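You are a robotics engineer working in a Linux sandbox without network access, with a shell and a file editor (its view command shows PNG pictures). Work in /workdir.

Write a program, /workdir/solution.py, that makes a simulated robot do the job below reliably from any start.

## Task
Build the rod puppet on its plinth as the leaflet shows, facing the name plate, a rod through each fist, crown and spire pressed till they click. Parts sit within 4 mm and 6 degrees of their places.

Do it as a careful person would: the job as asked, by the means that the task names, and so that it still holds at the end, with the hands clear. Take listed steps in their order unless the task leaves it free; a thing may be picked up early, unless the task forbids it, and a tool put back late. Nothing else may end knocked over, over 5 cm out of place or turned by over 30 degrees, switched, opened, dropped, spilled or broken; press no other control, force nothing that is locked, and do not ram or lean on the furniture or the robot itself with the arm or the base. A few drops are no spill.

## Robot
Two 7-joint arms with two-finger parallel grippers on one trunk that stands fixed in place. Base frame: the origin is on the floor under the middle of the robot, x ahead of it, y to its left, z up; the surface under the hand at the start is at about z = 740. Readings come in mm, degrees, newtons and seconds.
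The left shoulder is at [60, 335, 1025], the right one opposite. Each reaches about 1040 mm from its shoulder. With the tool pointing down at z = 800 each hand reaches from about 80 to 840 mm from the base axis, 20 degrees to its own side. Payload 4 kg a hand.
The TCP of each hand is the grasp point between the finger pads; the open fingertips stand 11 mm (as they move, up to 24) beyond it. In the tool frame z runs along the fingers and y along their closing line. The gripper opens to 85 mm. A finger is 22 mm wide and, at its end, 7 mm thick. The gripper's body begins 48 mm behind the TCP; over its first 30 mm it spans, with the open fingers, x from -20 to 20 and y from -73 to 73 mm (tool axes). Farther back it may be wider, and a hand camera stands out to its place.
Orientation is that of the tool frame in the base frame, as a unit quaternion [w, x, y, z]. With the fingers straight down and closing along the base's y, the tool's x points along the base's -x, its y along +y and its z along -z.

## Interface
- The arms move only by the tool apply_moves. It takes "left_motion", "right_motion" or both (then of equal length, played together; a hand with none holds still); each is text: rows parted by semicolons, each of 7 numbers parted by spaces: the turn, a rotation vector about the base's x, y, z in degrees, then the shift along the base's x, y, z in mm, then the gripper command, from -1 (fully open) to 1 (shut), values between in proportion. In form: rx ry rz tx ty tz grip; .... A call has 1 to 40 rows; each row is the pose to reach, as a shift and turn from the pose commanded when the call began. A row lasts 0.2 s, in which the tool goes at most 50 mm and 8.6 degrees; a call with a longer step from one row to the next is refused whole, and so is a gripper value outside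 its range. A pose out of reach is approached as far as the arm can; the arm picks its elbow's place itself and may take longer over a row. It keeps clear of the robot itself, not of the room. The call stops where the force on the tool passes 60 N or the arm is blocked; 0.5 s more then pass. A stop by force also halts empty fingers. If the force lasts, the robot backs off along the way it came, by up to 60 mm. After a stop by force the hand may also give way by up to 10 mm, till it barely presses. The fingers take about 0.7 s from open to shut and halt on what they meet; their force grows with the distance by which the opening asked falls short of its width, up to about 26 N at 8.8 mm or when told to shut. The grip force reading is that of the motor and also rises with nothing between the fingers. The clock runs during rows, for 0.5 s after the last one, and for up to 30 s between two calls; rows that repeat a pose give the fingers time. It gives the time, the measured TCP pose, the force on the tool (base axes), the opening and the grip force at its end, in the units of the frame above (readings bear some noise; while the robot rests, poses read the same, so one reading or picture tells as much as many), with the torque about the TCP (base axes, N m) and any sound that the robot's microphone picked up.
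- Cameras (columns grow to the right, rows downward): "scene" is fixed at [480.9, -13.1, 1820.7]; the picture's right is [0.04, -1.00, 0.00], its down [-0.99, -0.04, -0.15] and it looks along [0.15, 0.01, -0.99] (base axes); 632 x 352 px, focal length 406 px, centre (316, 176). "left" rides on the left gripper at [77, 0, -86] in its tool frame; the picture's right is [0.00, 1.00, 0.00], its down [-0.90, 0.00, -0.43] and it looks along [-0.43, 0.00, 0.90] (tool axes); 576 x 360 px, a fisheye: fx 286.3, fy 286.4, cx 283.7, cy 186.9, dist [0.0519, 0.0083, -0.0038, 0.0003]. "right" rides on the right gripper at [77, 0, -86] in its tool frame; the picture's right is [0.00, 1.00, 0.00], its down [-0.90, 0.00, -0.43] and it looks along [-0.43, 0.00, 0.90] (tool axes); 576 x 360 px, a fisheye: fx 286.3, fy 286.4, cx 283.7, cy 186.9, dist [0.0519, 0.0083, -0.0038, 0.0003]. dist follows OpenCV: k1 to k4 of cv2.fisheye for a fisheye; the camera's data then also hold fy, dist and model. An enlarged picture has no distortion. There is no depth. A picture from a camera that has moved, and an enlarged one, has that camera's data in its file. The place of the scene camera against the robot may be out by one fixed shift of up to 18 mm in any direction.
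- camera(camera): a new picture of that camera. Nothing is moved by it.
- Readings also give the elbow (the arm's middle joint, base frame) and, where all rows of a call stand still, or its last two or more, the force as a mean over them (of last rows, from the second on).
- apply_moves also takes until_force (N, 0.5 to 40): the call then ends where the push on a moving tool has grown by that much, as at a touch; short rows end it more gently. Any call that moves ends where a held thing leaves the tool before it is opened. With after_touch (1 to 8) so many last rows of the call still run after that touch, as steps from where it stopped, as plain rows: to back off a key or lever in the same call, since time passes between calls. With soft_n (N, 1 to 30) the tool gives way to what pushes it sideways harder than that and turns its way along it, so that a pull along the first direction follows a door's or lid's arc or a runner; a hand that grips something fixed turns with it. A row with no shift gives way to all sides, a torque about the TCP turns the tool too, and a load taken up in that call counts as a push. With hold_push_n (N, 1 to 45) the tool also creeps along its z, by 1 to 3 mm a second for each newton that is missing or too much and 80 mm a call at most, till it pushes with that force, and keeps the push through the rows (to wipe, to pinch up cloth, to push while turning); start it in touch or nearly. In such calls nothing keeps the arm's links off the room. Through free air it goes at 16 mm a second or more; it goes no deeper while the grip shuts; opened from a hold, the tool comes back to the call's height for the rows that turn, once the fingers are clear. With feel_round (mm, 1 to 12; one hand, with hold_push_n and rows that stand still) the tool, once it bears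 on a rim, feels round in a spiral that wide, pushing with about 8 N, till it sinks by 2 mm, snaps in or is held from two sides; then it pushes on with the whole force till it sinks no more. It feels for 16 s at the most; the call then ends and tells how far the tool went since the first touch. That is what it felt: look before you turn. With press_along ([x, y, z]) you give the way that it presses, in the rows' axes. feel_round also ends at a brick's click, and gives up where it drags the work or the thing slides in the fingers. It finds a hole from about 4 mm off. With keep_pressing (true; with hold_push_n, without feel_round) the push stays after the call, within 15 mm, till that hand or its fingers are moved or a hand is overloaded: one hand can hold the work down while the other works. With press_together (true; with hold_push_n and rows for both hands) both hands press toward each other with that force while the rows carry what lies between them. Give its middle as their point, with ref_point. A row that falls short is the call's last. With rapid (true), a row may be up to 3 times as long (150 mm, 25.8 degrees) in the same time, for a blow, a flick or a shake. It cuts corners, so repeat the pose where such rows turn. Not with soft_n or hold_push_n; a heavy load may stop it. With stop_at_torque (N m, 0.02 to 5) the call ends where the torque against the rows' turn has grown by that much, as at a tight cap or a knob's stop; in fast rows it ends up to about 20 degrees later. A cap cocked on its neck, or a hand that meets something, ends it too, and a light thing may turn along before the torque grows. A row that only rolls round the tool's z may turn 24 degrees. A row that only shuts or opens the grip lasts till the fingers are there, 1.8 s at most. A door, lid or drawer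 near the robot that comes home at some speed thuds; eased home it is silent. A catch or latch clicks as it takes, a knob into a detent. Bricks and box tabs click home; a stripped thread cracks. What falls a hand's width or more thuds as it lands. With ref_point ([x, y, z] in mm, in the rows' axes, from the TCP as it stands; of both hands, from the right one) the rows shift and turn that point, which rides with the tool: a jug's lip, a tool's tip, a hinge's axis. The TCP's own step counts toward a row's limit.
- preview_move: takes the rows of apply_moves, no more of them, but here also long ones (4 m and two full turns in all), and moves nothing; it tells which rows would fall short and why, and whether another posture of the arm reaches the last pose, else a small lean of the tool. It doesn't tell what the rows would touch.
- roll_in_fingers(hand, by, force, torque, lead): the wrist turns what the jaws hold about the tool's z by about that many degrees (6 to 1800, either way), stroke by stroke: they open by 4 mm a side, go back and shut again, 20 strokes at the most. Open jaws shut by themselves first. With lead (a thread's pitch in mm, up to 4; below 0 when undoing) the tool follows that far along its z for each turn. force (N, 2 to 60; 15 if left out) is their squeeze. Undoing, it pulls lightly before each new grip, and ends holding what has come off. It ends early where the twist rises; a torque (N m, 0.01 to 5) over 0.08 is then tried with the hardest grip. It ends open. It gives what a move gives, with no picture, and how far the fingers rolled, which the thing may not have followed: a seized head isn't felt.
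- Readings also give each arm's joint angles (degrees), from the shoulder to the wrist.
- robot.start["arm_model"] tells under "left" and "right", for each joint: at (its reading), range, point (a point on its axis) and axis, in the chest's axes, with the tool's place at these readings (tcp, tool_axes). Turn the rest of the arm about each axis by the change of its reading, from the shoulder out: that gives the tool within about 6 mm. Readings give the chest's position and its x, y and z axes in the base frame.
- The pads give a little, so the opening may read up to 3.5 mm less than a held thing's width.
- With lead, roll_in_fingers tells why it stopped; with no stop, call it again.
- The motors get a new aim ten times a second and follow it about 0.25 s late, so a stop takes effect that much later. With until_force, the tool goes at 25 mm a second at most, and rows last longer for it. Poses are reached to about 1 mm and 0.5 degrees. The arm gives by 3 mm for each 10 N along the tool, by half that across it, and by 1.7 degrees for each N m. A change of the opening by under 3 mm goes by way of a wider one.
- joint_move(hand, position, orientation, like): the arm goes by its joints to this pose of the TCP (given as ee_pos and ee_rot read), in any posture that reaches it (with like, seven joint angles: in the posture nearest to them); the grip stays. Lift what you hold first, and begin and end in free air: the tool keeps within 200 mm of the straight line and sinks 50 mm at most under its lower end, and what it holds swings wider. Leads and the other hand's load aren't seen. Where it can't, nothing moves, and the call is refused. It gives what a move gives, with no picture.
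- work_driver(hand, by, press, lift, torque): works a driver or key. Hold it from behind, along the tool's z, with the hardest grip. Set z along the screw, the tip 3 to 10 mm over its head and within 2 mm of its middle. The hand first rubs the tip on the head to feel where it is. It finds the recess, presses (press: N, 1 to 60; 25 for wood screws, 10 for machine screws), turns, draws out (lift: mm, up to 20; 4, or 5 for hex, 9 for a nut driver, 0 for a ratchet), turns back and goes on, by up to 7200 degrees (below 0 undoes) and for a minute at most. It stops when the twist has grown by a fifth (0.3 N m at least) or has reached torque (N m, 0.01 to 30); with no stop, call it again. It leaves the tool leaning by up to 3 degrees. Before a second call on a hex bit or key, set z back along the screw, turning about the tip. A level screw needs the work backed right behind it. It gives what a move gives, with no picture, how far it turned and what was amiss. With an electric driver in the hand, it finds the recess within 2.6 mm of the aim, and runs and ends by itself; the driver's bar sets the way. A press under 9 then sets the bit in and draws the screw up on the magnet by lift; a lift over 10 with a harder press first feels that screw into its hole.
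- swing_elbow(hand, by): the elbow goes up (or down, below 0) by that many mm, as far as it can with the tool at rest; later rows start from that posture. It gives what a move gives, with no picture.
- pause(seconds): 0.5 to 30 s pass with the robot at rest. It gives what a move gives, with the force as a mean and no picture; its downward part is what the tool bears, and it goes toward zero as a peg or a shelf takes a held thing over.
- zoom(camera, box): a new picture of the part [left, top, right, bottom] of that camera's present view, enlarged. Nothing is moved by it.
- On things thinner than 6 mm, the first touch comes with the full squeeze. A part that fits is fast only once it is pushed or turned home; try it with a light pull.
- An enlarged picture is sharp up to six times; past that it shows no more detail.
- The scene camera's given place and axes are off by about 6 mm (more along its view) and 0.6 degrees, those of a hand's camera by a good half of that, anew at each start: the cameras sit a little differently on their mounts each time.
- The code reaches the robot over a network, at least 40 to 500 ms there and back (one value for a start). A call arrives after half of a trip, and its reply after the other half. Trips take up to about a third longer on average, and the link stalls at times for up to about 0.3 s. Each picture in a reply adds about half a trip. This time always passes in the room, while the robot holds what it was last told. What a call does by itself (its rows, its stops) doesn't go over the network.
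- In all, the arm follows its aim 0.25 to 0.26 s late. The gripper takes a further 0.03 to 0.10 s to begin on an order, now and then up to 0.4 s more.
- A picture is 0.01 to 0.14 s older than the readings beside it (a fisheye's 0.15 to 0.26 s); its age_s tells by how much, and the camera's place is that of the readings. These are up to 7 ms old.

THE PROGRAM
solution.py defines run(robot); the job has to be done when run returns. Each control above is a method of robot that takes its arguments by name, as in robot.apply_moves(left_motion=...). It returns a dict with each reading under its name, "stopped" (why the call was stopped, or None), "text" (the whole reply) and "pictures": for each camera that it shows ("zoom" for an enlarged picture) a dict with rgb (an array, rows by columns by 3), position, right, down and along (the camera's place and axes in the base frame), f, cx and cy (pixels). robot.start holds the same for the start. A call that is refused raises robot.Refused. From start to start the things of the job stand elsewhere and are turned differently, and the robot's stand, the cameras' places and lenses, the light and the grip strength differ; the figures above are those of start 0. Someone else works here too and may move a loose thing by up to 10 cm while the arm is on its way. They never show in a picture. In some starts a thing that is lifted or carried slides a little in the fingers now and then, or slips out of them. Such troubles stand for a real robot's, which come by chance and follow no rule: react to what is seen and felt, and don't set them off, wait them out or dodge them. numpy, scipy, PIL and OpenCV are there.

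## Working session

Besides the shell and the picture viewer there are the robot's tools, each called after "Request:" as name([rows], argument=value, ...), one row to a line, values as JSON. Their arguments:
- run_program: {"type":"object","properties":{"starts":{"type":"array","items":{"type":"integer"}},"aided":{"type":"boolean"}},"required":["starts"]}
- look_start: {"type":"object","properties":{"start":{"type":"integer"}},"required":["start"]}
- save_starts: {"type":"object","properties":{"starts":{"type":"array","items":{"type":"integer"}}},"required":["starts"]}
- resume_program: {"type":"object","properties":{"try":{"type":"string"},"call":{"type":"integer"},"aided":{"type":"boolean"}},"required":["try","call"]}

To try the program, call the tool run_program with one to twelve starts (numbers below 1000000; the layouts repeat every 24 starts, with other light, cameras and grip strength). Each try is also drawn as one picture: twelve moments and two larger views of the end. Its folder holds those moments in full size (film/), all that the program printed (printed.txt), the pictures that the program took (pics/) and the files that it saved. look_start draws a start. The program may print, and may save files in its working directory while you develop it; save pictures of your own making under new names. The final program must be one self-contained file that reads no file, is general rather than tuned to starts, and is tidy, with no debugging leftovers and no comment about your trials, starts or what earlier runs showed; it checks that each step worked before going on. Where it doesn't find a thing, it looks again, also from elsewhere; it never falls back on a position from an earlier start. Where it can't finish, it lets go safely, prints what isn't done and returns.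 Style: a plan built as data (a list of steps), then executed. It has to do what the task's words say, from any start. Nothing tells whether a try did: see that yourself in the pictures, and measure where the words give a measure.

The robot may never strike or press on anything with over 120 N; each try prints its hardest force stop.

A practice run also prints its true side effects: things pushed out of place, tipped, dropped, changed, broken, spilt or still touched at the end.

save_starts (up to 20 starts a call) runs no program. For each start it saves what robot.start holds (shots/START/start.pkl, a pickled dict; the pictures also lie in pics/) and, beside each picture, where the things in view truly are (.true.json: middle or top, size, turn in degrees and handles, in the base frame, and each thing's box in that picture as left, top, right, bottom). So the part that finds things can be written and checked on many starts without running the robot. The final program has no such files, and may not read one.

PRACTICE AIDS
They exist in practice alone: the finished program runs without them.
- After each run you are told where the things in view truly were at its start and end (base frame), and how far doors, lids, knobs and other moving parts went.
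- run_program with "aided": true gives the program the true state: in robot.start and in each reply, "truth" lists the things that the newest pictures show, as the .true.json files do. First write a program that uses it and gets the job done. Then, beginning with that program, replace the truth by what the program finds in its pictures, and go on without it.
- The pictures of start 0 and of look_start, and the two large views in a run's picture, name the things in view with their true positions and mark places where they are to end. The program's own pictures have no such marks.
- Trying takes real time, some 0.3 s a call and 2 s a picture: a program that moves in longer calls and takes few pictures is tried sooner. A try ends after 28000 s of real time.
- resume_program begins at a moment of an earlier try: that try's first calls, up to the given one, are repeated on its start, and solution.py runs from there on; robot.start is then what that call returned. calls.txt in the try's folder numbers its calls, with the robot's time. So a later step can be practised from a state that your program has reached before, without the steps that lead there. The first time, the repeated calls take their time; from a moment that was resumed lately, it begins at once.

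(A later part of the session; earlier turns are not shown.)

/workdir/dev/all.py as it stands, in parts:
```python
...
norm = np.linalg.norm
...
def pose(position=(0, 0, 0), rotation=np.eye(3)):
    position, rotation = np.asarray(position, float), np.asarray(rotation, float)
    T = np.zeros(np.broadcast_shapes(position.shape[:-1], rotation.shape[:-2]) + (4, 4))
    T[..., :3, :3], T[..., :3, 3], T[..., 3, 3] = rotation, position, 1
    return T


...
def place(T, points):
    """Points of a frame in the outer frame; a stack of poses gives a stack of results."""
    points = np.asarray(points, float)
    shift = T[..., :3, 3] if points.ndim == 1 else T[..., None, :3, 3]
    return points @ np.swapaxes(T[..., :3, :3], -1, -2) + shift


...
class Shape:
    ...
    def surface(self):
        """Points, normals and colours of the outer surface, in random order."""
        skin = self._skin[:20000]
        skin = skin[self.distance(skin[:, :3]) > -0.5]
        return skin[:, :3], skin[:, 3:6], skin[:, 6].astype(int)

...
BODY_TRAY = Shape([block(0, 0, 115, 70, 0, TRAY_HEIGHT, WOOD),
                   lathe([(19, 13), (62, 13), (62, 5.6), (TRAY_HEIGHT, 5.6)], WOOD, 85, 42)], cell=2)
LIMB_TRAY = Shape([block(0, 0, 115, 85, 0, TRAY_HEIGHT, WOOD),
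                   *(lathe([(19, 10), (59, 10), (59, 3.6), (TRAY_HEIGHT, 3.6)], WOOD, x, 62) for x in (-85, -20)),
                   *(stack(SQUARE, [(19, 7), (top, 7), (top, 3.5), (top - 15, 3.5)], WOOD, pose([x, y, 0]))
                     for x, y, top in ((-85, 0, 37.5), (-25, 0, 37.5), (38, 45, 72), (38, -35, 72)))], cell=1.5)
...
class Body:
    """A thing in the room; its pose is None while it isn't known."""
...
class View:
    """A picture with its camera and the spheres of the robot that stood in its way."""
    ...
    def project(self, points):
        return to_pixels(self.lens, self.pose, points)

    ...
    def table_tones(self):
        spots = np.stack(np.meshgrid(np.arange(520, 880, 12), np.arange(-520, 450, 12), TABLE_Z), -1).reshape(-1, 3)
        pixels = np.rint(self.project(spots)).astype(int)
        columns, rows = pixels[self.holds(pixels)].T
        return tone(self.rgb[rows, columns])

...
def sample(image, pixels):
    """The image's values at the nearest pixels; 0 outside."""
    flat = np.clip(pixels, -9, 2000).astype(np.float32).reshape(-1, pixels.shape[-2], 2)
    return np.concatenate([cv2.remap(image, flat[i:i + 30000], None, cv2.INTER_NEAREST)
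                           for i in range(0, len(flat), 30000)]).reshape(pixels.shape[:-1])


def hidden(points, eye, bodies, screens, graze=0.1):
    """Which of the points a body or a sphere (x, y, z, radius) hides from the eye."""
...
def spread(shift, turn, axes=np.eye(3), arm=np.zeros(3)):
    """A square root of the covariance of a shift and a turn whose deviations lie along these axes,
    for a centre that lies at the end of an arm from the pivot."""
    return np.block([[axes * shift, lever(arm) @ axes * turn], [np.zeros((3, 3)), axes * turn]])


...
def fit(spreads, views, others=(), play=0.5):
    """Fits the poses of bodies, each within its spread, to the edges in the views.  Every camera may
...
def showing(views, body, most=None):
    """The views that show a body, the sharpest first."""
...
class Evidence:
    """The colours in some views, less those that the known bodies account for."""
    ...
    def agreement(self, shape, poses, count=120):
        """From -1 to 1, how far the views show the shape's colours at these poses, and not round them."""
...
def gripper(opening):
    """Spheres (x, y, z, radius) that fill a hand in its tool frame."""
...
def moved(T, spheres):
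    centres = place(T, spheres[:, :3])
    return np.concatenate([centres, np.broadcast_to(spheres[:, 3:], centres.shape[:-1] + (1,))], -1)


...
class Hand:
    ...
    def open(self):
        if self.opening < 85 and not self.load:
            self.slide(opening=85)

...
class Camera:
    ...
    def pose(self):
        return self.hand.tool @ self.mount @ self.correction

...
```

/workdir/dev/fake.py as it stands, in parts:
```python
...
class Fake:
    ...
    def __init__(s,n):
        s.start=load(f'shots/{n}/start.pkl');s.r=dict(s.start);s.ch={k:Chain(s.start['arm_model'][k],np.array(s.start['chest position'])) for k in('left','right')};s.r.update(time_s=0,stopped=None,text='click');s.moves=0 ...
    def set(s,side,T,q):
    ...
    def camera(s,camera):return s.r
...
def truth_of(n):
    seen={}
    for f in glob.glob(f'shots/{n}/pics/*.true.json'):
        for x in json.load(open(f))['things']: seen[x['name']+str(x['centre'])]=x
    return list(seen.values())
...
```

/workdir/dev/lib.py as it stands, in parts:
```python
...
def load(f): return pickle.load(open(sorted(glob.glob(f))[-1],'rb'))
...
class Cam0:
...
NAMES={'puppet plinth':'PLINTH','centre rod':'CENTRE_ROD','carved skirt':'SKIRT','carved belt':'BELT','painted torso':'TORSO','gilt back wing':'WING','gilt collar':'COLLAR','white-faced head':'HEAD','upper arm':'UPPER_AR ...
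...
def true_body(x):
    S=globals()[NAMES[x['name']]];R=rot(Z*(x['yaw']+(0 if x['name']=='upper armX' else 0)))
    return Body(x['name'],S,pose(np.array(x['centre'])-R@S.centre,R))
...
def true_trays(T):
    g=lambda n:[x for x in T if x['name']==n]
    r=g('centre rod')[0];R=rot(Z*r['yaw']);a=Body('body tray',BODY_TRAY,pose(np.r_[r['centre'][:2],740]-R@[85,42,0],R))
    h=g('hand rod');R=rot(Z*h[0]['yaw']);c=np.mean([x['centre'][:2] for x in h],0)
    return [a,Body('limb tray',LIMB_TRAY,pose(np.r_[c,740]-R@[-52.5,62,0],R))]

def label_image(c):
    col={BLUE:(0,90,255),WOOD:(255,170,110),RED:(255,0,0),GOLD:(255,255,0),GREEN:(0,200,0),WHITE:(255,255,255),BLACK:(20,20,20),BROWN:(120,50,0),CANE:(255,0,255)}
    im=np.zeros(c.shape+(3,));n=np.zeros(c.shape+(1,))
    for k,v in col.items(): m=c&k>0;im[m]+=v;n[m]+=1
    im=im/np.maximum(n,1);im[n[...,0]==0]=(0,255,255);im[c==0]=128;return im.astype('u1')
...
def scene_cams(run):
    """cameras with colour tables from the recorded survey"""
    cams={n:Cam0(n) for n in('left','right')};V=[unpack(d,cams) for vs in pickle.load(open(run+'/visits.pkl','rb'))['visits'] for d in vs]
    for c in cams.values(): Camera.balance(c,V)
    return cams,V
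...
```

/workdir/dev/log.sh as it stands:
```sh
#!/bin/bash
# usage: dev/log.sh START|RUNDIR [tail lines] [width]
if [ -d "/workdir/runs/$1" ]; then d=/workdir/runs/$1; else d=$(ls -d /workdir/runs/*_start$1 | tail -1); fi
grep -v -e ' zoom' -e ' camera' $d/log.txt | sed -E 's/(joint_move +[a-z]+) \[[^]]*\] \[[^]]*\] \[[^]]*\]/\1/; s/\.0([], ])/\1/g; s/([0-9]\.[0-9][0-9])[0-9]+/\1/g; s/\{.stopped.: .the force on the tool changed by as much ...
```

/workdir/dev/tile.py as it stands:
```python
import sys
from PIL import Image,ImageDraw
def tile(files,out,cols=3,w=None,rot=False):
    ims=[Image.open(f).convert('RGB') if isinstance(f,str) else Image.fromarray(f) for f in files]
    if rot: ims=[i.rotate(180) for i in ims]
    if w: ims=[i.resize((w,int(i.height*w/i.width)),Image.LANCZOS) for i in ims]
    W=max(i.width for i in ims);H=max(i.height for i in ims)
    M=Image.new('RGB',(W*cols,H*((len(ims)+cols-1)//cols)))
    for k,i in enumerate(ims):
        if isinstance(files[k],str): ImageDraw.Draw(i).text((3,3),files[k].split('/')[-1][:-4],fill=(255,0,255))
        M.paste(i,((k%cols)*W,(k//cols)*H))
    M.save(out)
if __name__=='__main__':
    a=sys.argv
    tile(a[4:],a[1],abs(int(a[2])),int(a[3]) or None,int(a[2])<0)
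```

```bash
cd /workdir; for s in 2 8 23; do echo "--- $s"; dev/log.sh $s 2000 150 | awk '/=====/{if($3!="end")buf=""} {buf=buf"\n"$0} END{print buf}' | grep -v -e ' pause' | sed "s/{'stopped.*/STOP/" | tail -24| cut -c1-170; done; grep -c REFUSED runs/017_start*/log.txt; grep -h REFUSED runs/017_start*/log.txt | sed -E 's/.*\] //' | sort | uniq -c
```

```text
--- 2
 # > pickings centre rod
 # < pickings cpu 11
 # > watch right
57 138s jm right -> [773.2,-23.6,1117.5] [-0.8,-0.7,-1.3] 85.4 1 
61 144s jm left -> [718.8,194.9,1148.2] [-0.1,-0.6,0.4] 85.3 2 
62 146s jm left -> [807.3,146.8,1023.3] [0.7,0.4,0.1] 85.3 2 
 # look 1: centre rod m=0.86 L=688 d=[0.9 -1.1 0.5] r=[0.2 -0. 0. ] E=[-1.2 -0.9 1.3] tilt 0/0
 # grasp at [-7. -4. 217.] z=[0.61 0.35 -0.71] y=[-0.5 0.87 -0. ] w=9.8; world z=[0.71 0.04 -0.71]
 # > grip left centre rod
66 149s mv L 6r 0.2 0 0 18.5 -0.6 -17.2 0.5 -> [826.3,145.4,1006] [-0.1,0.2,-0.3] 19.9 
67 151s mv L 8r 0 0 0 22.6 1.3 -22.6 0.5 5 -> [848,147.1,983.6] [0.4,0.4,-0.5] 19.9 
68 153s mv L 6r 0 0 0 6.2 0.3 -5.3 0.5 5 -> [854.9,147.5,978.8] [0,-0.2,0.3] 19.9 
69 155s mv L 2r 0 0 0 0 0 0 1 -> [854.8,147.6,978.8] [0.4,0.8,0.5] 9.5 
70 158s mv L 12r 0 0 0 0 0 65 1 -> [854.6,147.3,1043.8] [-0.1,0.5,0.5] 9.5 
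 # > fit_part centre rod left
 # !! fit_part NoWay the left hand finds no clear way
 # > fit_part centre rod left
 # !! fit_part NoWay the left hand finds no clear way
 # > fit_part centre rod left
 # !! fit_part NoWay the left hand finds no clear way
 # > set_down left
71 163s jm right -> [500.3,-434.3,1062.3] [0.2,-0.4,-0.1] 85.4 5 
 # !! set_down NoWay the left hand finds no clear way
 # ===== end call 71 sim 163 real 253 cpu 76 mem 416
--- 8
509 965s jm right -> [536.8,-77.3,1090.9] [0.5,0.7,0.5] 85.1 5 
510 975s jm right -> [478.7,-341.2,1085.9] [0.6,0,-0.9] 85.1 9 
511 978s jm right -> [420,-399.7,1108.1] [1.2,-0.5,-0.1] 85.1 8 
 # !! fit_part NoWay the left hand finds no clear way
 # < fit_part cpu 10
 # > fit_part right upper arm left
 # > watch right
512 988s jm right -> [525.4,-223.5,1115.7] [0.1,0.3,-0.3] 85.1 10 
513 990s jm right -> [538.6,-77.2,1092.7] [0.1,1.1,1.3] 85.1 7 
514 998s jm right -> [482.4,-333.6,1088.8] [-0.2,-0.6,-0.3] 85.1 9 
515 1001s jm right -> [419.3,-400.5,1108.5] [-0.8,0,-0.1] 85.1 8 
 # !! fit_part NoWay the left hand finds no clear way
 # < fit_part cpu 9
 # > fit_part right upper arm left
 # > watch right
516 1012s jm right -> [525.3,-231,1112.7] [-0.4,0.7,-0.3] 85.1 10 
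517 1014s jm right -> [536.8,-76.8,1090.7] [-0.5,-0.1,0.5] 85.1 5 
518 1024s jm right -> [478.3,-341.2,1086.2] [-0.2,-0.3,0] 85.1 10 
519 1027s jm right -> [420,-399.9,1108.6] [0.3,0.1,0.6] 85.1 8 
 # !! fit_part NoWay the left hand finds no clear way
 # < fit_part cpu 9
 # > set_down left
 # !! set_down NoWay the left hand finds no clear way
 # ===== end call 519 sim 1027 real 1206 cpu 281 mem 445
--- 23
 # < hand_over cpu 7
 # > fit_part wing right
 # > watch left
308 687s mv L 2r 0 0 0 0 0 0 -1 -> [564.8,49.7,1191.9] [-0.4,0.5,-0.7] 85.1 
309 690s jm left -> [662.5,201.7,1025.9] [-0.3,-0.3,0.3] 85.1 1 
310 692s jm left -> [675.7,156.6,1008.7] [0.1,0.3,-0.3] 85.1 1 
311 705s jm left -> [497.7,435.5,1009.3] [0,0.3,0.6] 85.1 2 
 # !! fit_part NoWay the right hand finds no clear way
 # < fit_part cpu 20
 # > fit_part wing right
 # > watch left
312 718s jm left -> [675.3,157,1009.2] [0.1,-1.1,0.2] 85.1 1 
313 732s jm left -> [471.8,425.9,996.6] [-1.1,-0.4,1] 85.1 2 
 # !! fit_part NoWay the right hand finds no clear way
 # < fit_part cpu 20
 # > fit_part wing right
 # > watch left
314 745s jm left -> [673.6,167,948.4] [0.2,-0.3,-1.1] 85.1 2 
315 758s jm left -> [498.1,435.3,1009.4] [0.1,-0.2,-0.4] 85.1 2 
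 # !! fit_part NoWay the right hand finds no clear way
 # < fit_part cpu 21
 # > set_down right
 # !! set_down NoWay the right hand finds no clear way
 # ===== end call 315 sim 758 real 873 cpu 235 mem 429
runs/017_start0/log.txt:0
runs/017_start11/log.txt:0
runs/017_start2/log.txt:0
runs/017_start23/log.txt:0
runs/017_start8/log.txt:2
runs/017_start9/log.txt:4
      6 it found no way there; nothing moved
```

```bash
cd /workdir; cat dev/replay.py; sed -n 60,200p dev/lib.py; cat dev/t21.py | head -30
```

```text
# replays a recorded survey offline: replay.py RUN [visits file]
from fake import *
def replay(run,name='visits.pkl',verbose=True,hook=None):
    run=f'runs/{run}' if '_' in run else rundir(run);n=int(run.split('start')[1])
    rec=pickle.load(open(f'{run}/{name}','rb'));robot=Fake(n%24)
    sc=Scene(robot,[Body(s.name,s.shape) for s in PLAN]);cams={h.side:h.camera for h in sc.hands}
    for h in sc.hands: h.go=lambda *a,**k:0;h.camera.name=h.side
    visits=iter(rec['visits'])
    sc._pictures=lambda *a:[unpack(d,cams) for d in next(visits,[])]
    T=[x for x in truth_of(n%24) if x['name'] in NAMES];bids=[]
    def err(body,P):
        c=[x for x in T if globals()[NAMES[x['name']]] is body.shape]
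        if P is None: return 999
        if not c:
            if body in sc.trays: return norm((true_trays(T)[1-sc.trays.index(body)].pose-P)[:3,3])
            return 0
        return min(norm(place(P,body.shape.centre)-x['centre']) for x in c)
    weigh=Evidence.weigh
    def spy(ev,body,poses,root,play=.5):
        f=weigh(ev,body,poses,root,play)
        if f.quality>.2: bids.append((body.name,'lying' if root[3,3]>3 else 'stand',f'{f.quality:.2f}({f.match:.2f},{f.colour:.2f})',round(err(body,f.pose)),f))
        return f
    Evidence.weigh=spy;t=time.time()
    if hook: hook(sc)
    try: sc.survey()
    except Lost as e: print(e)
    Evidence.weigh=weigh
    if verbose:
        print(run,f'{time.time()-t:.0f}s missing',[b.name for b in sc.things if b.pose is None],'errors',{b.name:round(err(b,b.pose)) for b in sc.known if err(b,b.pose)>3})
        print('  true ',*[f'{a}/{b[0]} {q}' for a,b,q,e,f in bids if e<15 and not f.sure],sep=', ')
        print('  false',*[f'{a}/{b[0]} {q} ({e})' for a,b,q,e,f in bids if e>=15 and f.quality>.35],sep=', ')
    return sc,bids
if __name__=='__main__':
    for a in sys.argv[1:]: replay(*a.split(':'))
    return V,cams,[Body(n,globals()[NAMES[n]],T) for n,T in d['bodies']]
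from scipy.optimize import least_squares
def triangulate(views,pix,x0=(800,0,800)):
    return least_squares(lambda P:np.concatenate([v.project(P)-np.array(p) for v,p in zip(views,pix)]),np.array(x0,float)).x
def true_trays(T):
    g=lambda n:[x for x in T if x['name']==n]
    r=g('centre rod')[0];R=rot(Z*r['yaw']);a=Body('body tray',BODY_TRAY,pose(np.r_[r['centre'][:2],740]-R@[85,42,0],R))
    h=g('hand rod');R=rot(Z*h[0]['yaw']);c=np.mean([x['centre'][:2] for x in h],0)
    return [a,Body('limb tray',LIMB_TRAY,pose(np.r_[c,740]-R@[-52.5,62,0],R))]

def label_image(c):
    col={BLUE:(0,90,255),WOOD:(255,170,110),RED:(255,0,0),GOLD:(255,255,0),GREEN:(0,200,0),WHITE:(255,255,255),BLACK:(20,20,20),BROWN:(120,50,0),CANE:(255,0,255)}
    im=np.zeros(c.shape+(3,));n=np.zeros(c.shape+(1,))
    for k,v in col.items(): m=c&k>0;im[m]+=v;n[m]+=1
    im=im/np.maximum(n,1);im[n[...,0]==0]=(0,255,255);im[c==0]=128;return im.astype('u1')
def rundir(s): return sorted(glob.glob(f'/workdir/runs/*_start{s}'))[-1]
SHAPES={**{s.name:s.shape for s in PLAN},'plinth':PLINTH,'leaflet':LEAFLET,'limb tray':LIMB_TRAY,'body tray':BODY_TRAY}
def scene_cams(run):
    """cameras with colour tables from the recorded survey"""
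    cams={n:Cam0(n) for n in('left','right')};V=[unpack(d,cams) for vs in pickle.load(open(run+'/visits.pkl','rb'))['visits'] for d in vs]
    for c in cams.values(): Camera.balance(c,V)
    return cams,V
def get_look(run,n,cams):
    d=pickle.load(open(f'{run}/looks/{n:03}.pkl','rb'))
    for v in d['views']: cams[v['camera']].correction=v['correction']
    V=[unpack(v,cams) for v in d['views']];B={k:Body(k,SHAPES[k],T) for k,T in d['before'].items()}
    return V,B,d
def rectify(view,T,u=X,v=Z,o=(0,0,0),box=(-50,50,-16,96),k=7,grid=10,body=None,gam=.8):
    """the view on a plane of a frame, with a mm grid"""
    a,b=np.meshgrid(np.arange(box[0],box[1],1/k),np.arange(box[3],box[2],-1/k));P=place(T,(np.array(o)+a[...,None]*u+b[...,None]*v).reshape(-1,3))
    im=cv2.remap((255*(view.rgb/255.)**gam).astype('u1'),view.project(P).reshape(*a.shape,2).astype('f4'),None,cv2.INTER_CUBIC);g=im.copy()
    for x in range(-300,300,grid):
        c=int((x-box[0])*k);cv2.line(g,(c,0),(c,9999),(255,255,255),1);cv2.putText(im,str(x),(c+2,12),0,.4,(255,0,255))
        c=int((box[3]-x)*k);cv2.line(g,(0,c),(9999,c),(255,255,255),1);cv2.putText(im,str(x),(2,c-2),0,.4,(255,0,255))
    im=cv2.addWeighted(im,.75,g,.25,0)
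    if body is not None:
        P=outline(body,view,[body])[0];e=place(inv(T),view.eye)-o;P=place(inv(T),P)-o;n=np.cross(u,v);P=e+(P-e)*((e@n)/((e-P)@n))[:,None]
        for x,y in zip((P@u-box[0])*k,(box[3]-P@v)*k): cv2.circle(im,(int(x*16),int(y*16)),16,(0,255,255),-1,cv2.LINE_AA,4)
    return im
# tries seek_load on recorded looks
from fake import *
def look_scene(run,n):
    run=f'runs/{run}';robot=Fake(int(run.split('start')[1])%24);sc=Scene(robot,[Body(s.name,s.shape) for s in PLAN])
    st=pickle.load(open(sorted(glob.glob(run+'/state_*.pkl'))[-1],'rb'));sc.table=st['table'];cams={h.side:h.camera for h in sc.hands}
    for h,d in zip(sc.hands,st['hands']): h.camera.colour_table=d['colour_table'];h.camera.name=h.side
    V,B,d=get_look(run,n,cams);N={b.name:b for b in sc.things}
    for k,T in d['before'].items(): N[k].pose=T
    for h in sc.hands:
        h.tool=d['tools'][h.side]
        if d['loads'][h.side]: h.load=N[d['loads'][h.side]];h.hold=inv(h.tool)@h.load.pose
    return sc,V,N,d
if __name__=='__main__':
  for run,n in (('016_start3',5),('016_start3',2),('016_start9',2),('016_start9',5),('016_start9',10),('016_start9',14)):
    sc,V,N,d=look_scene(run,n);h=next(h for h in sc.hands if h.load);p=h.load;T0=p.pose;good=d['after'][p.name];c=h.tool[:3,1]
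    for drop,turn in ((0,0),(-8,0),(-17,10),(-5,-25)) if (run,n)!=('016_start3',5) else ((0,0),):
        p.pose=shifted(turned(T0,c*turn,h.tool[:3,3]),(c*c[2]-Z)*drop);t=time.time();sc.seek_load(h,V);t=time.time()-t
        m=sc.locate({p:in_hand(h)},V)[p].match
        print(run,n,p.name,drop,turn,f'{t:.1f}s m={m:.2f}',(p.centre-place(good if (run,n)!=('016_start3',5) else T0,p.shape.centre)).round(1),round(angle(p.pose[:3,2],good[:3,2]),1))
```

```bash
cd /workdir; grep -h surveyed runs/017_start*/log.txt | sort | uniq -c; grep surveyed runs/017_start2/log.txt; grep -e 'joint_move' -e REFUSED -e '# >' runs/017_start8/log.txt | sed -n '/pickings right upper/,$p' | head -24 | cut -c1-200;  grep -e 'joint_move' -e REFUSED -e '# >' runs/017_start23/log.txt | sed -n '/pickings wing/,$p' | head -20 | cut -c1-200; python3 dev/replay.py 017_start2 017_start11 017_start0
```

```text
      1    # surveyed; missing: ['body tray', 'wing', 'head']
      7    # surveyed; missing: []
   # surveyed; missing: ['body tray', 'wing', 'head']
   # > pickings right upper arm
   # > watch left
479 902s joint_move  left [551.0, -195.0, 1088.0] [0.06, 0.38, -0.56, 0.73] [19.0, 44.0, -27.0, 111.0, 25.0, -62.0, 57.0] -> [550.5, -195.5, 1088.1] [0.8, 0.3, -0.4] 85.4 1 
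480 904s joint_move  left [505.0, -260.0, 838.0] [-0.04, 0.45, -0.61, 0.65] [41.0, 68.0, -21.0, 105.0, -2.0, -73.0, 77.0] -> [504.3, -260.2, 837.2] [0.4, -0.4, -0.1] 85.4 2 
483 909s joint_move  right [646.0, -448.0, 1040.0] [0.01, -0.47, 0.88, 0.0] [-17.0, 42.0, -13.0, 46.0, 8.0, 92.0, -116.0] -> [646.8, -447.1, 1039.2] [-0.2, -0.2, -0.7] 85.3 1 
484 912s joint_move  right [647.0, -448.0, 870.0] [0.01, -0.47, 0.88, 0.0] [-18.0, 48.0, -13.0, 67.0, 10.0, 65.0, -118.0] -> [647.8, -447.7, 870.3] [-0.3, 0.5, 0.3] 85.3 1 
   # > grip right right upper arm
   # > hand_over right upper arm right
493 928s joint_move  left [611.0, -31.0, 1009.0] [0.02, -0.58, 0.63, -0.51] [-14.0, 41.0, -60.0, 113.0, -32.0, -22.0, 113.0] -> [610.2, -30.9, 1009.8] [-0.2, 0.2, 0.7] 85.4 6 
494 932s joint_move  left [473.0, 427.0, 997.0] [0.07, 0.76, -0.5, 0.4] [-83.0, 24.0, -49.0, 117.0, -43.0, 46.0, 135.0] -> [473.0, 427.5, 997.4] [-0.2, 0.5, 0.3] 85.4 1 
495 935s joint_move  right [526.0, -389.0, 1153.0] [0.16, 0.81, -0.53, 0.2] [-11.0, 18.0, -33.0, 75.0, 39.0, 92.0, -88.0] -> [526.5, -389.4, 1153.1] [0.6, 0.6, 0.5] 13.2 3 
496 938s joint_move  right [520.0, 110.0, 1000.0] [-0.04, 0.96, 0.17, 0.21] [24.0, 38.0, -47.0, 77.0, 49.0, 62.0, -59.0] -> [520.1, 109.9, 999.7] [0.0, -0.3, 0.0] 13.2 1 
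497 942s joint_move  left [565.0, 199.0, 998.0] [0.62, 0.75, -0.2, 0.08] [-24.0, 54.0, -12.0, 79.0, -58.0, 93.0, 66.0] -> [564.7, 198.9, 998.6] [-0.5, -0.3, -0.7] 85.4 1 
   # > grip left right upper arm
   # > fit_part right upper arm left
   # > watch right
509 965s joint_move  right [537.0, -77.0, 1091.0] [0.35, 0.41, 0.79, 0.29] [-25.0, 23.0, -86.0, 118.0, 91.0, 52.0, 15.0] -> [536.8, -77.3, 1090.9] [0.5, 0.7, 0.5] 85.1 5 
510 975s joint_move  right [478.0, -341.0, 1086.0] [0.02, 0.91, -0.26, 0.32] [-109.0, 11.0, -131.0, 118.0, 45.0, 48.0, -77.0] -> [478.7, -341.2, 1085.9] [0.6, 0.0, -0.9] 85.1 9 
511 978s joint_move  right [419.0, -400.0, 1108.0] [0.22, -0.54, 0.79, -0.19] [-148.0, 19.0, -149.0, 117.0, 18.0, 47.0, -119.0] -> [420.0, -399.7, 1108.1] [1.2, -0.5, -0.1] 85.1 8 
   # > fit_part right upper arm left
   # > watch right
512 988s joint_move  right [525.0, -224.0, 1116.0] [0.08, 0.91, 0.08, 0.4] [-67.0, 12.0, -109.0, 116.0, 65.0, 48.0, -66.0] -> [525.4, -223.5, 1115.7] [0.1, 0.3, -0.3] 85.1 10 
513 990s joint_move  right [538.0, -77.0, 1093.0] [0.14, 0.76, 0.48, 0.41] [-26.0, 23.0, -86.0, 115.0, 84.0, 50.0, -39.0] -> [538.6, -77.2, 1092.7] [0.1, 1.1, 1.3] 85.1 7 
514 998s joint_move  right [482.0, -334.0, 1089.0] [-0.05, 0.85, -0.41, 0.32] [-109.0, 11.0, -131.0, 116.0, 43.0, 47.0, -95.0] -> [482.4, -333.6, 1088.8] [-0.2, -0.6, -0.3] 85.1 9 
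   # > pickings wing
   # > watch right
286 638s joint_move  left [721.0, -84.0, 1337.0] [0.11, 0.68, -0.28, 0.67] [14.0, 24.0, -28.0, 78.0, -52.0, -12.0, 75.0] -> [720.2, -84.9, 1337.6] [0.4, -1.0, -0.6] 85.3 2 
287 644s joint_move  left [796.0, 322.0, 860.0] [0.23, 0.72, -0.57, 0.3] [-21.0, 75.0, -21.0, 27.0, -25.0, 81.0, 96.0] -> [796.0, 322.0, 860.9] [0.5, 0.6, -0.3] 85.3 2 
   # > grip left wing
   # > hand_over wing left
296 662s joint_move  left [560.0, 0.0, 1150.0] [-0.31, -0.61, 0.67, -0.29] [-6.0, 34.0, -32.0, 66.0, -33.0, 74.0, 82.0] -> [559.9, -0.0, 1150.9] [-0.1, 0.7, -0.5] 7.9 1 
297 666s joint_move  right [550.0, -113.0, 1197.0] [-0.31, 0.65, 0.6, 0.34] [-36.0, 29.0, -55.0, 75.0, -30.0, 71.0, 80.0] -> [549.7, -112.1, 1196.6] [-0.9, 0.1, -0.8] 85.0 2 
   # > grip right wing
   # > fit_part wing right
   # > watch left
309 690s joint_move  left [662.0, 202.0, 1026.0] [0.45, 0.75, -0.32, 0.36] [-31.0, 47.0, -27.0, 84.0, -59.0, 64.0, 92.0] -> [662.5, 201.7, 1025.9] [-0.3, -0.3, 0.3] 85.1 1 
310 692s joint_move  left [675.0, 156.0, 1009.0] [0.45, 0.75, -0.32, 0.36] [-26.0, 49.0, -27.0, 84.0, -62.0, 59.0, 94.0] -> [675.7, 156.6, 1008.7] [0.1, 0.3, -0.3] 85.1 1 
311 705s joint_move  left [497.0, 435.0, 1009.0] [-0.0, -0.61, 0.7, -0.38] [-83.0, 31.0, -59.0, 106.0, -23.0, 49.0, 142.0] -> [497.7, 435.5, 1009.3] [0.0, 0.3, 0.6] 85.1 2 
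   # > fit_part wing right
   # > watch left
312 718s joint_move  left [675.0, 156.0, 1009.0] [0.45, 0.75, -0.32, 0.36] [-32.0, 52.0, -39.0, 84.0, -53.0, 53.0, 89.0] -> [675.3, 157.0, 1009.2] [0.1, -1.1, 0.2] 85.1 1 
313 732s joint_move  left [471.0, 426.0, 996.0] [0.07, 0.76, -0.5, 0.4] [-83.0, 24.0, -49.0, 118.0, -43.0, 46.0, 136.0] -> [471.8, 425.9, 996.6] [-1.1, -0.4, 1.0] 85.1 2 
   # > fit_part wing right
   # > watch left
runs/017_start2 59s missing ['body tray', 'wing', 'head'] errors {'collar': 244}
  true , limb tray/s 0.39(0.42,0.32), body tray/s 0.40(0.76,-0.33), body tray/s 0.41(0.79,-0.33), body tray/s 0.41(0.79,-0.33), body tray/s 0.41(0.79,-0.33), wing/s 0.40(0.62,-0.04), wing/l 0.39(0.57,0.02), wing/l 0.42(0.59,0.08), wing/l 0.43(0.59,0.12), wing/l 0.43(0.58,0.14), wing/l 0.43(0.58,0.13)
  false, collar/l 0.54(0.66,0.31) (244), collar/l 0.54(0.67,0.27) (244), collar/l 0.54(0.67,0.27) (244)
runs/017_start11 53s missing [] errors {'wing': 5}
  true , limb tray/s 0.61(0.71,0.42), limb tray/s 0.61(0.71,0.42), limb tray/s 0.61(0.71,0.42), limb tray/s 0.61(0.71,0.42), wing/s 0.53(0.76,0.06), right upper arm/s 0.54(0.71,0.19), wing/s 0.53(0.76,0.07), right upper arm/s 0.54(0.71,0.19), right upper arm/s 0.50(0.70,0.10), crown/s 0.58(0.72,0.31), crown/l 0.43(0.49,0.30), crown/l 0.35(0.46,0.11), crown/l 0.34(0.46,0.09), belt/s 0.67(0.71,0.59), belt/l 0.71(0.70,0.71)
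  false
runs/017_start0 42s missing [] errors {}
  true 
  false
```

```bash
cd /workdir; cat > dev/sv.py <<'EOF'
# usage: sv.py RUN views [size]: survey pictures and their colour labels
from lib import *
run='runs/'+sys.argv[1];cams,V=scene_cams(run);size=int(sys.argv[3]) if len(sys.argv)>3 else 400
print(len(V),[v.camera.name[0]+('z' if 'dist' not in v.lens else '') for v in V])
cols=[]
for i in map(int,sys.argv[2].split(',')):
    v=V[i];ims=[]
    for im in (v.rgb,label_image(v.colours)):
        k=size/max(im.shape[:2]);im=cv2.resize(im,None,fx=k,fy=k,interpolation=cv2.INTER_AREA)
        if v.pose[2,1]>0: im=im[::-1,::-1]
        c=np.zeros((int(size*.8),size,3),'u1');im=im[:c.shape[0]];c[:im.shape[0],:im.shape[1]]=im;ims.append(c)
    cols.append(np.vstack(ims))
cv2.imwrite('dev/t.png',np.hstack(cols)[...,::-1])
EOF
python3 dev/sv.py 017_start2 0,6,9 440
```

```text
21 ['l', 'r', 'l', 'lz', 'l', 'lz', 'lz', 'l', 'lz', 'lz', 'r', 'rz', 'r', 'rz', 'rz', 'r', 'rz', 'rz', 'rz', 'rz', 'rz']
```

View /workdir/dev/t.png

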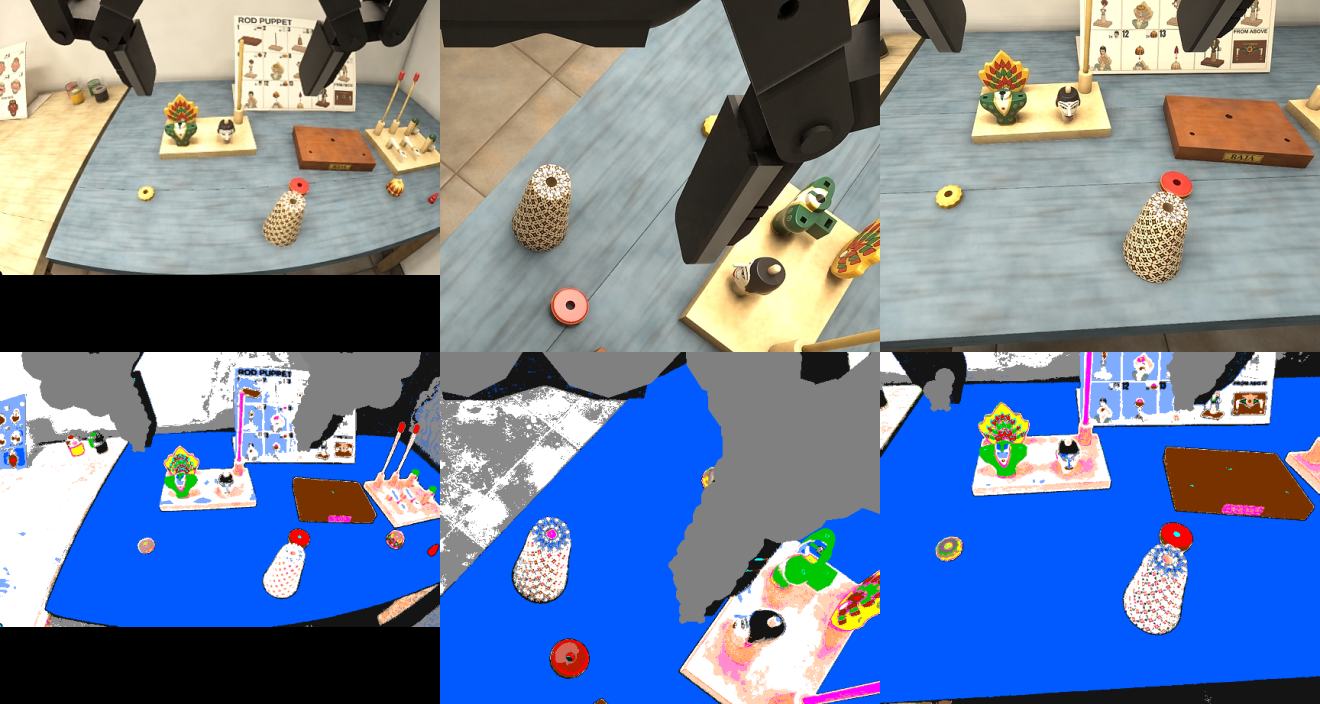

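Request:
save_starts(starts=[1000,1001,1002,1003,1004,1005,1006,1007,1008,1009,1010,1011,1012,1013,1014,1015,1016,1017,1018,1019])

```text
shots/1000: start.pkl, pics/000_scene.true.json, pics/000_right.true.json, pics/000_left.true.json
shots/1001: start.pkl, pics/000_scene.true.json, pics/000_right.true.json, pics/000_left.true.json
shots/1002: start.pkl, pics/000_scene.true.json, pics/000_right.true.json, pics/000_left.true.json
shots/1003: start.pkl, pics/000_scene.true.json, pics/000_right.true.json, pics/000_left.true.json
shots/1004: start.pkl, pics/000_scene.true.json, pics/000_right.true.json, pics/000_left.true.json
shots/1005: start.pkl, pics/000_scene.true.json, pics/000_right.true.json, pics/000_left.true.json
shots/1006: start.pkl, pics/000_scene.true.json, pics/000_right.true.json, pics/000_left.true.json
shots/1007: start.pkl, pics/000_scene.true.json, pics/000_right.true.json, pics/000_left.true.json
shots/1008: start.pkl, pics/000_scene.true.json, pics/000_right.true.json, pics/000_left.true.json
shots/1009: start.pkl, pics/000_scene.true.json, pics/000_right.true.json, pics/000_left.true.json
shots/1010: start.pkl, pics/000_scene.true.json, pics/000_right.true.json, pics/000_left.true.json
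shots/1011: start.pkl, pics/000_scene.true.json, pics/000_right.true.json, pics/000_left.true.json
shots/1012: start.pkl, pics/000_scene.true.json, pics/000_right.true.json, pics/000_left.true.json
shots/1013: start.pkl, pics/000_scene.true.json, pics/000_right.true.json, pics/000_left.true.json
shots/1014: start.pkl, pics/000_scene.true.json, pics/000_right.true.json, pics/000_left.true.json
shots/1015: start.pkl, pics/000_scene.true.json, pics/000_right.true.json, pics/000_left.true.json
shots/1016: start.pkl, pics/000_scene.true.json, pics/000_right.true.json, pics/000_left.true.json
shots/1017: start.pkl, pics/000_scene.true.json, pics/000_right.true.json, pics/000_left.true.json
shots/1018: start.pkl, pics/000_scene.true.json, pics/000_right.true.json, pics/000_left.true.json
shots/1019: start.pkl, pics/000_scene.true.json, pics/000_right.true.json, pics/000_left.true.json
```

Request:
save_starts(starts=[1020,1021,1022,1023,1024,1025,1026,1027,1028,1029,1030,1031,1032,1033,1034,1035,1036,1037,1038,1039])

```text
shots/1020: start.pkl, pics/000_scene.true.json, pics/000_right.true.json, pics/000_left.true.json
shots/1021: start.pkl, pics/000_scene.true.json, pics/000_right.true.json, pics/000_left.true.json
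shots/1022: start.pkl, pics/000_scene.true.json, pics/000_right.true.json, pics/000_left.true.json
shots/1023: start.pkl, pics/000_scene.true.json, pics/000_right.true.json, pics/000_left.true.json
shots/1024: start.pkl, pics/000_scene.true.json, pics/000_right.true.json, pics/000_left.true.json
shots/1025: start.pkl, pics/000_scene.true.json, pics/000_right.true.json, pics/000_left.true.json
shots/1026: start.pkl, pics/000_scene.true.json, pics/000_right.true.json, pics/000_left.true.json
shots/1027: start.pkl, pics/000_scene.true.json, pics/000_right.true.json, pics/000_left.true.json
shots/1028: start.pkl, pics/000_scene.true.json, pics/000_right.true.json, pics/000_left.true.json
shots/1029: start.pkl, pics/000_scene.true.json, pics/000_right.true.json, pics/000_left.true.json
shots/1030: start.pkl, pics/000_scene.true.json, pics/000_right.true.json, pics/000_left.true.json
shots/1031: start.pkl, pics/000_scene.true.json, pics/000_right.true.json, pics/000_left.true.json
shots/1032: start.pkl, pics/000_scene.true.json, pics/000_right.true.json, pics/000_left.true.json
shots/1033: start.pkl, pics/000_scene.true.json, pics/000_right.true.json, pics/000_left.true.json
shots/1034: start.pkl, pics/000_scene.true.json, pics/000_right.true.json, pics/000_left.true.json
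shots/1035: start.pkl, pics/000_scene.true.json, pics/000_right.true.json, pics/000_left.true.json
shots/1036: start.pkl, pics/000_scene.true.json, pics/000_right.true.json, pics/000_left.true.json
shots/1037: start.pkl, pics/000_scene.true.json, pics/000_right.true.json, pics/000_left.true.json
shots/1038: start.pkl, pics/000_scene.true.json, pics/000_right.true.json, pics/000_left.true.json
shots/1039: start.pkl, pics/000_scene.true.json, pics/000_right.true.json, pics/000_left.true.json
```

```bash
cd /workdir; cat > dev/c1.py <<'EOF'
from fake import *
ims=[];rows=[]
for n in list(range(24))+list(range(1000,1040)):
    s=load(f'shots/{n}/start.pkl')
    for side in('left','right'):
        p=s['pictures'][side];v=View(p,Cam0(side),np.zeros((0,4)));t=v.table_tones()
        if len(t)<30: continue
        w=t[:,0]+t[:,1];m=np.median(t[w<np.percentile(w,20)+.07],0);rows.append((m[2],n,side,m,v))
rows.sort(key=lambda r:r[0]);print(len(rows))
T=np.array([r[3] for r in rows]);print(np.percentile(T,[0,5,25,50,75,95,100],axis=0))
pick=rows[:4]+rows[len(rows)//2:len(rows)//2+2]+rows[-6:]
for _,n,side,m,v in pick:
    im=cv2.resize(np.ascontiguousarray(v.rgb[::-1,::-1]),None,fx=.6,fy=.6,interpolation=cv2.INTER_AREA);cv2.putText(im,f'{n}{side[0]} {m.round(2)}',(2,12),0,.45,(255,0,255));ims.append(im)
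cv2.imwrite('dev/t.png',np.vstack([np.hstack(ims[i:i+4]) for i in(0,4,8)])[...,::-1])
cams,V=scene_cams('runs/017_start2')
for v in (V[9],V[6],V[-1]):
    t=v.table_tones();w=t[:,0]+t[:,1];print(np.median(t[w<np.percentile(w,20)+.07],0),np.percentile(v.rgb.reshape(-1,3),[50,90,99,99.9,100],axis=0).tolist())
print(V[9].rgb[170,150],V[9].rgb[60,400])
EOF
python3 dev/c1.py
```

```text
128
[[-0.23 -0.16  4.33]
 [-0.18 -0.13  4.6 ]
 [-0.16 -0.1   4.79]
 [-0.13 -0.07  4.89]
 [-0.11 -0.05  4.98]
 [-0.07 -0.02  5.14]
 [ 0.    0.    5.43]]
[-0.07  0.    5.16] [[157.0, 160.0, 152.0], [219.0, 199.0, 191.0], [255.0, 255.0, 225.0], [255.0, 255.0, 246.0], [255.0, 255.0, 255.0]]
[-0.07  0.01  5.13] [[153.0, 153.0, 139.0], [215.0, 195.0, 183.0], [255.0, 255.0, 223.0], [255.0, 255.0, 248.0], [255.0, 255.0, 255.0]]
[-0.05  0.    4.76] [[108.0, 110.0, 107.0], [214.0, 170.0, 129.0], [238.0, 204.0, 160.0], [246.0, 231.0, 203.0], [255.0, 237.0, 225.0]]
[167 186 187] [83 72 59]
```

View /workdir/dev/t.png

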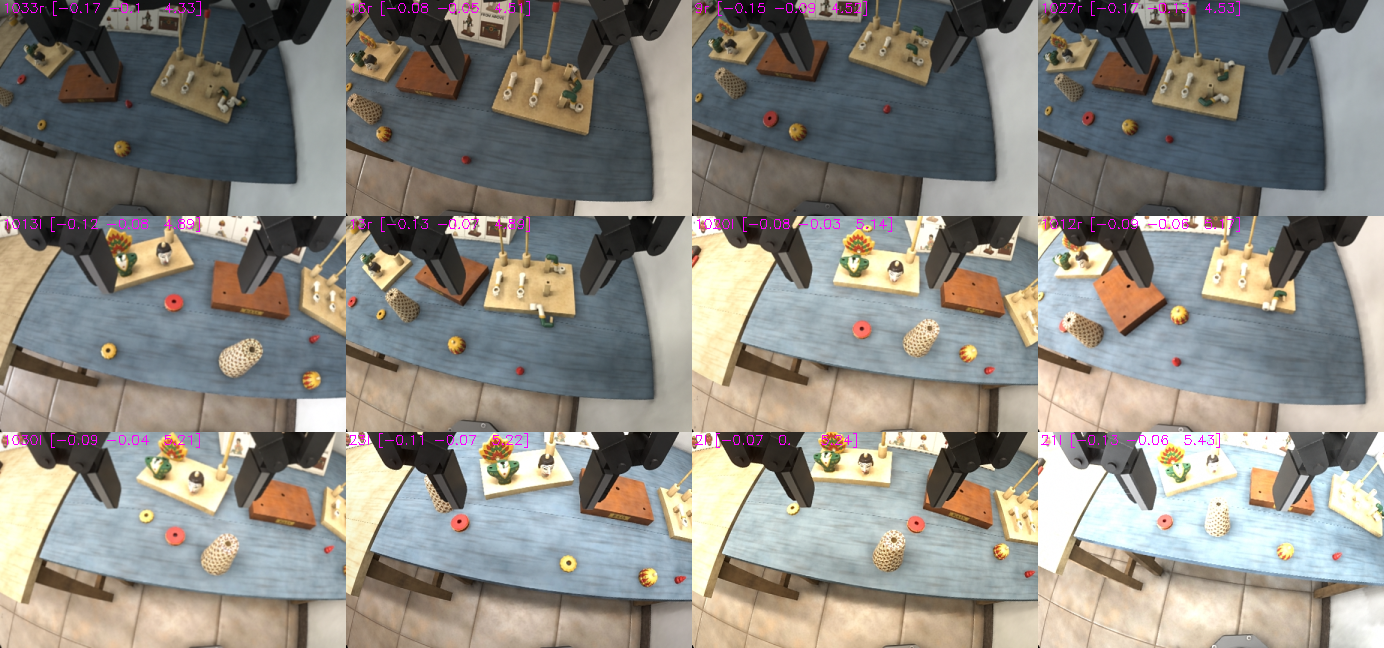

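```bash
cd /workdir; cat > dev/c2.py <<'EOF'
# fits the true bodies in the start pictures once, for colour tests
from fake import *
out=[]
for n in list(range(24))+list(range(1000,1040)):
    s=load(f'shots/{n}/start.pkl');T=truth_of(n)
    for side in('left','right'):
        cam=Cam0(side);v=View(s['pictures'][side],cam,np.zeros((0,4)));t=v.table_tones();w=t[:,0]+t[:,1];tt=np.median(t[w<np.percentile(w,20)+.07],0)
        w_,x,y,z=s[side+'_ee_rot'];tool=pose(s[side+'_ee_pos'],Rotation.from_quat([x,y,z,w_]).as_matrix());sp=moved(tool,gripper(85));sp=sp[norm(sp[:,:3]-v.eye,axis=1)>sp[:,3]+25]
        v=View(s['pictures'][side],cam,sp);cam.colour_table=np.full((64,64,64),1023,np.uint16)
        B=[true_body(x) for x in T if x['name'] in NAMES and x['tilt']<10]
        try: B+=true_trays(T)
        except Exception: pass
        vis=[b for b in B if showing([v],b)]
        big=[b for b in vis if b.shape.bulk>9000]
        if not big: continue
        for play in (5,2):
            fit({b:spread(.4,[.1,.1,.4]) for b in big},[v],B,play);v.pose=v.fitted
        out.append(dict(n=n,side=side,tt=tt,eye=v.pose,sp=sp,B=[(b.name,b.pose,b in vis) for b in B]))
pickle.dump(out,open('dev/colour_views.pkl','wb'))
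EOF
time python3 dev/c2.py
cat > dev/c3.py <<'EOF'
from fake import *
import lib
SH={**{k:globals()[v] for k,v in NAMES.items()},'body tray':BODY_TRAY,'limb tray':LIMB_TRAY}
D=load('dev/colour_views.pkl')
def views():
    for d in D:
        cam=Cam0(d['side']);v=View(load(f"shots/{d['n']}/start.pkl")['pictures'][d['side']],cam,d['sp']);v.pose=d['eye']
        yield d,v,[Body(k,SH[k],T) for k,T,_ in d['B']]
def evaluate(table):
    res={}
    for d,v,B in views():
        v.camera.colour_table=table(d['tt'])
        for b,(_,_,vis) in zip(B,d['B']):
            if vis and np.mean(sample(v.colours,v.project(place(b.pose,b.shape.surface[0][:100])))>0)>.9 and np.mean(hidden(place(b.pose,b.shape.surface[0][:60]),v.eye,[o for o in B if o is not b],()))<.35 or vis and 'tray' in b.name:
                res.setdefault(b.name,[]).append((Evidence([v],[]).agreement(b.shape,b.pose[None],300)[0],d['tt'][2]))
    for k,r in res.items():
        r=np.array(r);hi=r[r[:,1]>5.1,0];lo=r[r[:,1]<4.65,0]
        print(f'{k:17}{len(r):4}',np.percentile(r[:,0],[2,10,50,90]),'bright',np.sort(hi)[:4],f'{np.median(hi) if len(hi) else 0:.2f}','dark',np.sort(lo)[:2])
if __name__=='__main__': evaluate(colour_table)
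EOF
time python3 dev/c3.py
```

```text
carved skirt      111 [0.39 0.52 0.61 0.67] bright [0.49 0.56 0.57 0.58] 0.62 dark [0.59 0.6 ]
painted torso      93 [0.22 0.36 0.48 0.56] bright [0.16 0.4  0.51 0.51] 0.51 dark [0.16 0.25]
gilt collar        97 [-0.5  -0.07  0.28  0.41] bright [-0.66 -0.5  -0.14 -0.12] -0.14 dark [0.13 0.2 ]
white-faced head  106 [-0.15 -0.02  0.23  0.42] bright [-0.24 -0.15 -0.15 -0.04] -0.02 dark [0.15 0.15]
gilt crown        127 [-0.23 -0.11  0.08  0.26] bright [-0.51 -0.31 -0.27 -0.09] -0.06 dark [-0.06  0.  ]
crown spire       123 [0.46 0.54 0.65 0.71] bright [0.56 0.57 0.63 0.64] 0.65 dark [0.47 0.5 ]
body tray         127 [-0.6  -0.32  0.15  0.27] bright [-0.77 -0.63 -0.62 -0.59] -0.54 dark [0.04 0.15]
limb tray         128 [-0.19  0.07  0.26  0.4 ] bright [-0.74 -0.26 -0.25 -0.14] 0.00 dark [0.24 0.24]
carved belt       105 [0.23 0.31 0.41 0.52] bright [0.18 0.3  0.31 0.32] 0.33 dark [0.41 0.42]
forearm           225 [-0.42 -0.08  0.32  0.51] bright [-0.73 -0.64 -0.63 -0.58] -0.22 dark [0.18 0.31]
hand rod           54 [-0.4  -0.25 -0.13  0.14] bright [-0.29 -0.24] -0.27 dark [-0.2  -0.06]
puppet plinth      13 [0.37 0.4  0.45 0.63] bright [0.66] 0.66 dark [0.43 0.45]
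gilt back wing     72 [-0.33 -0.25 -0.02  0.18] bright [-0.1  -0.1  -0.03 -0.01] -0.01 dark [-0.13 -0.07]
upper arm          59 [0.04 0.12 0.26 0.39] bright [0.04 0.12 0.3  0.34] 0.21 dark [0.16 0.25]
centre rod          1 [-0.05 -0.05 -0.05 -0.05] bright [] 0.00 dark []
real	3m31.804s
user	3m29.348s
sys	0m2.315s

real	0m39.394s
user	0m37.929s
sys	0m1.488s
```

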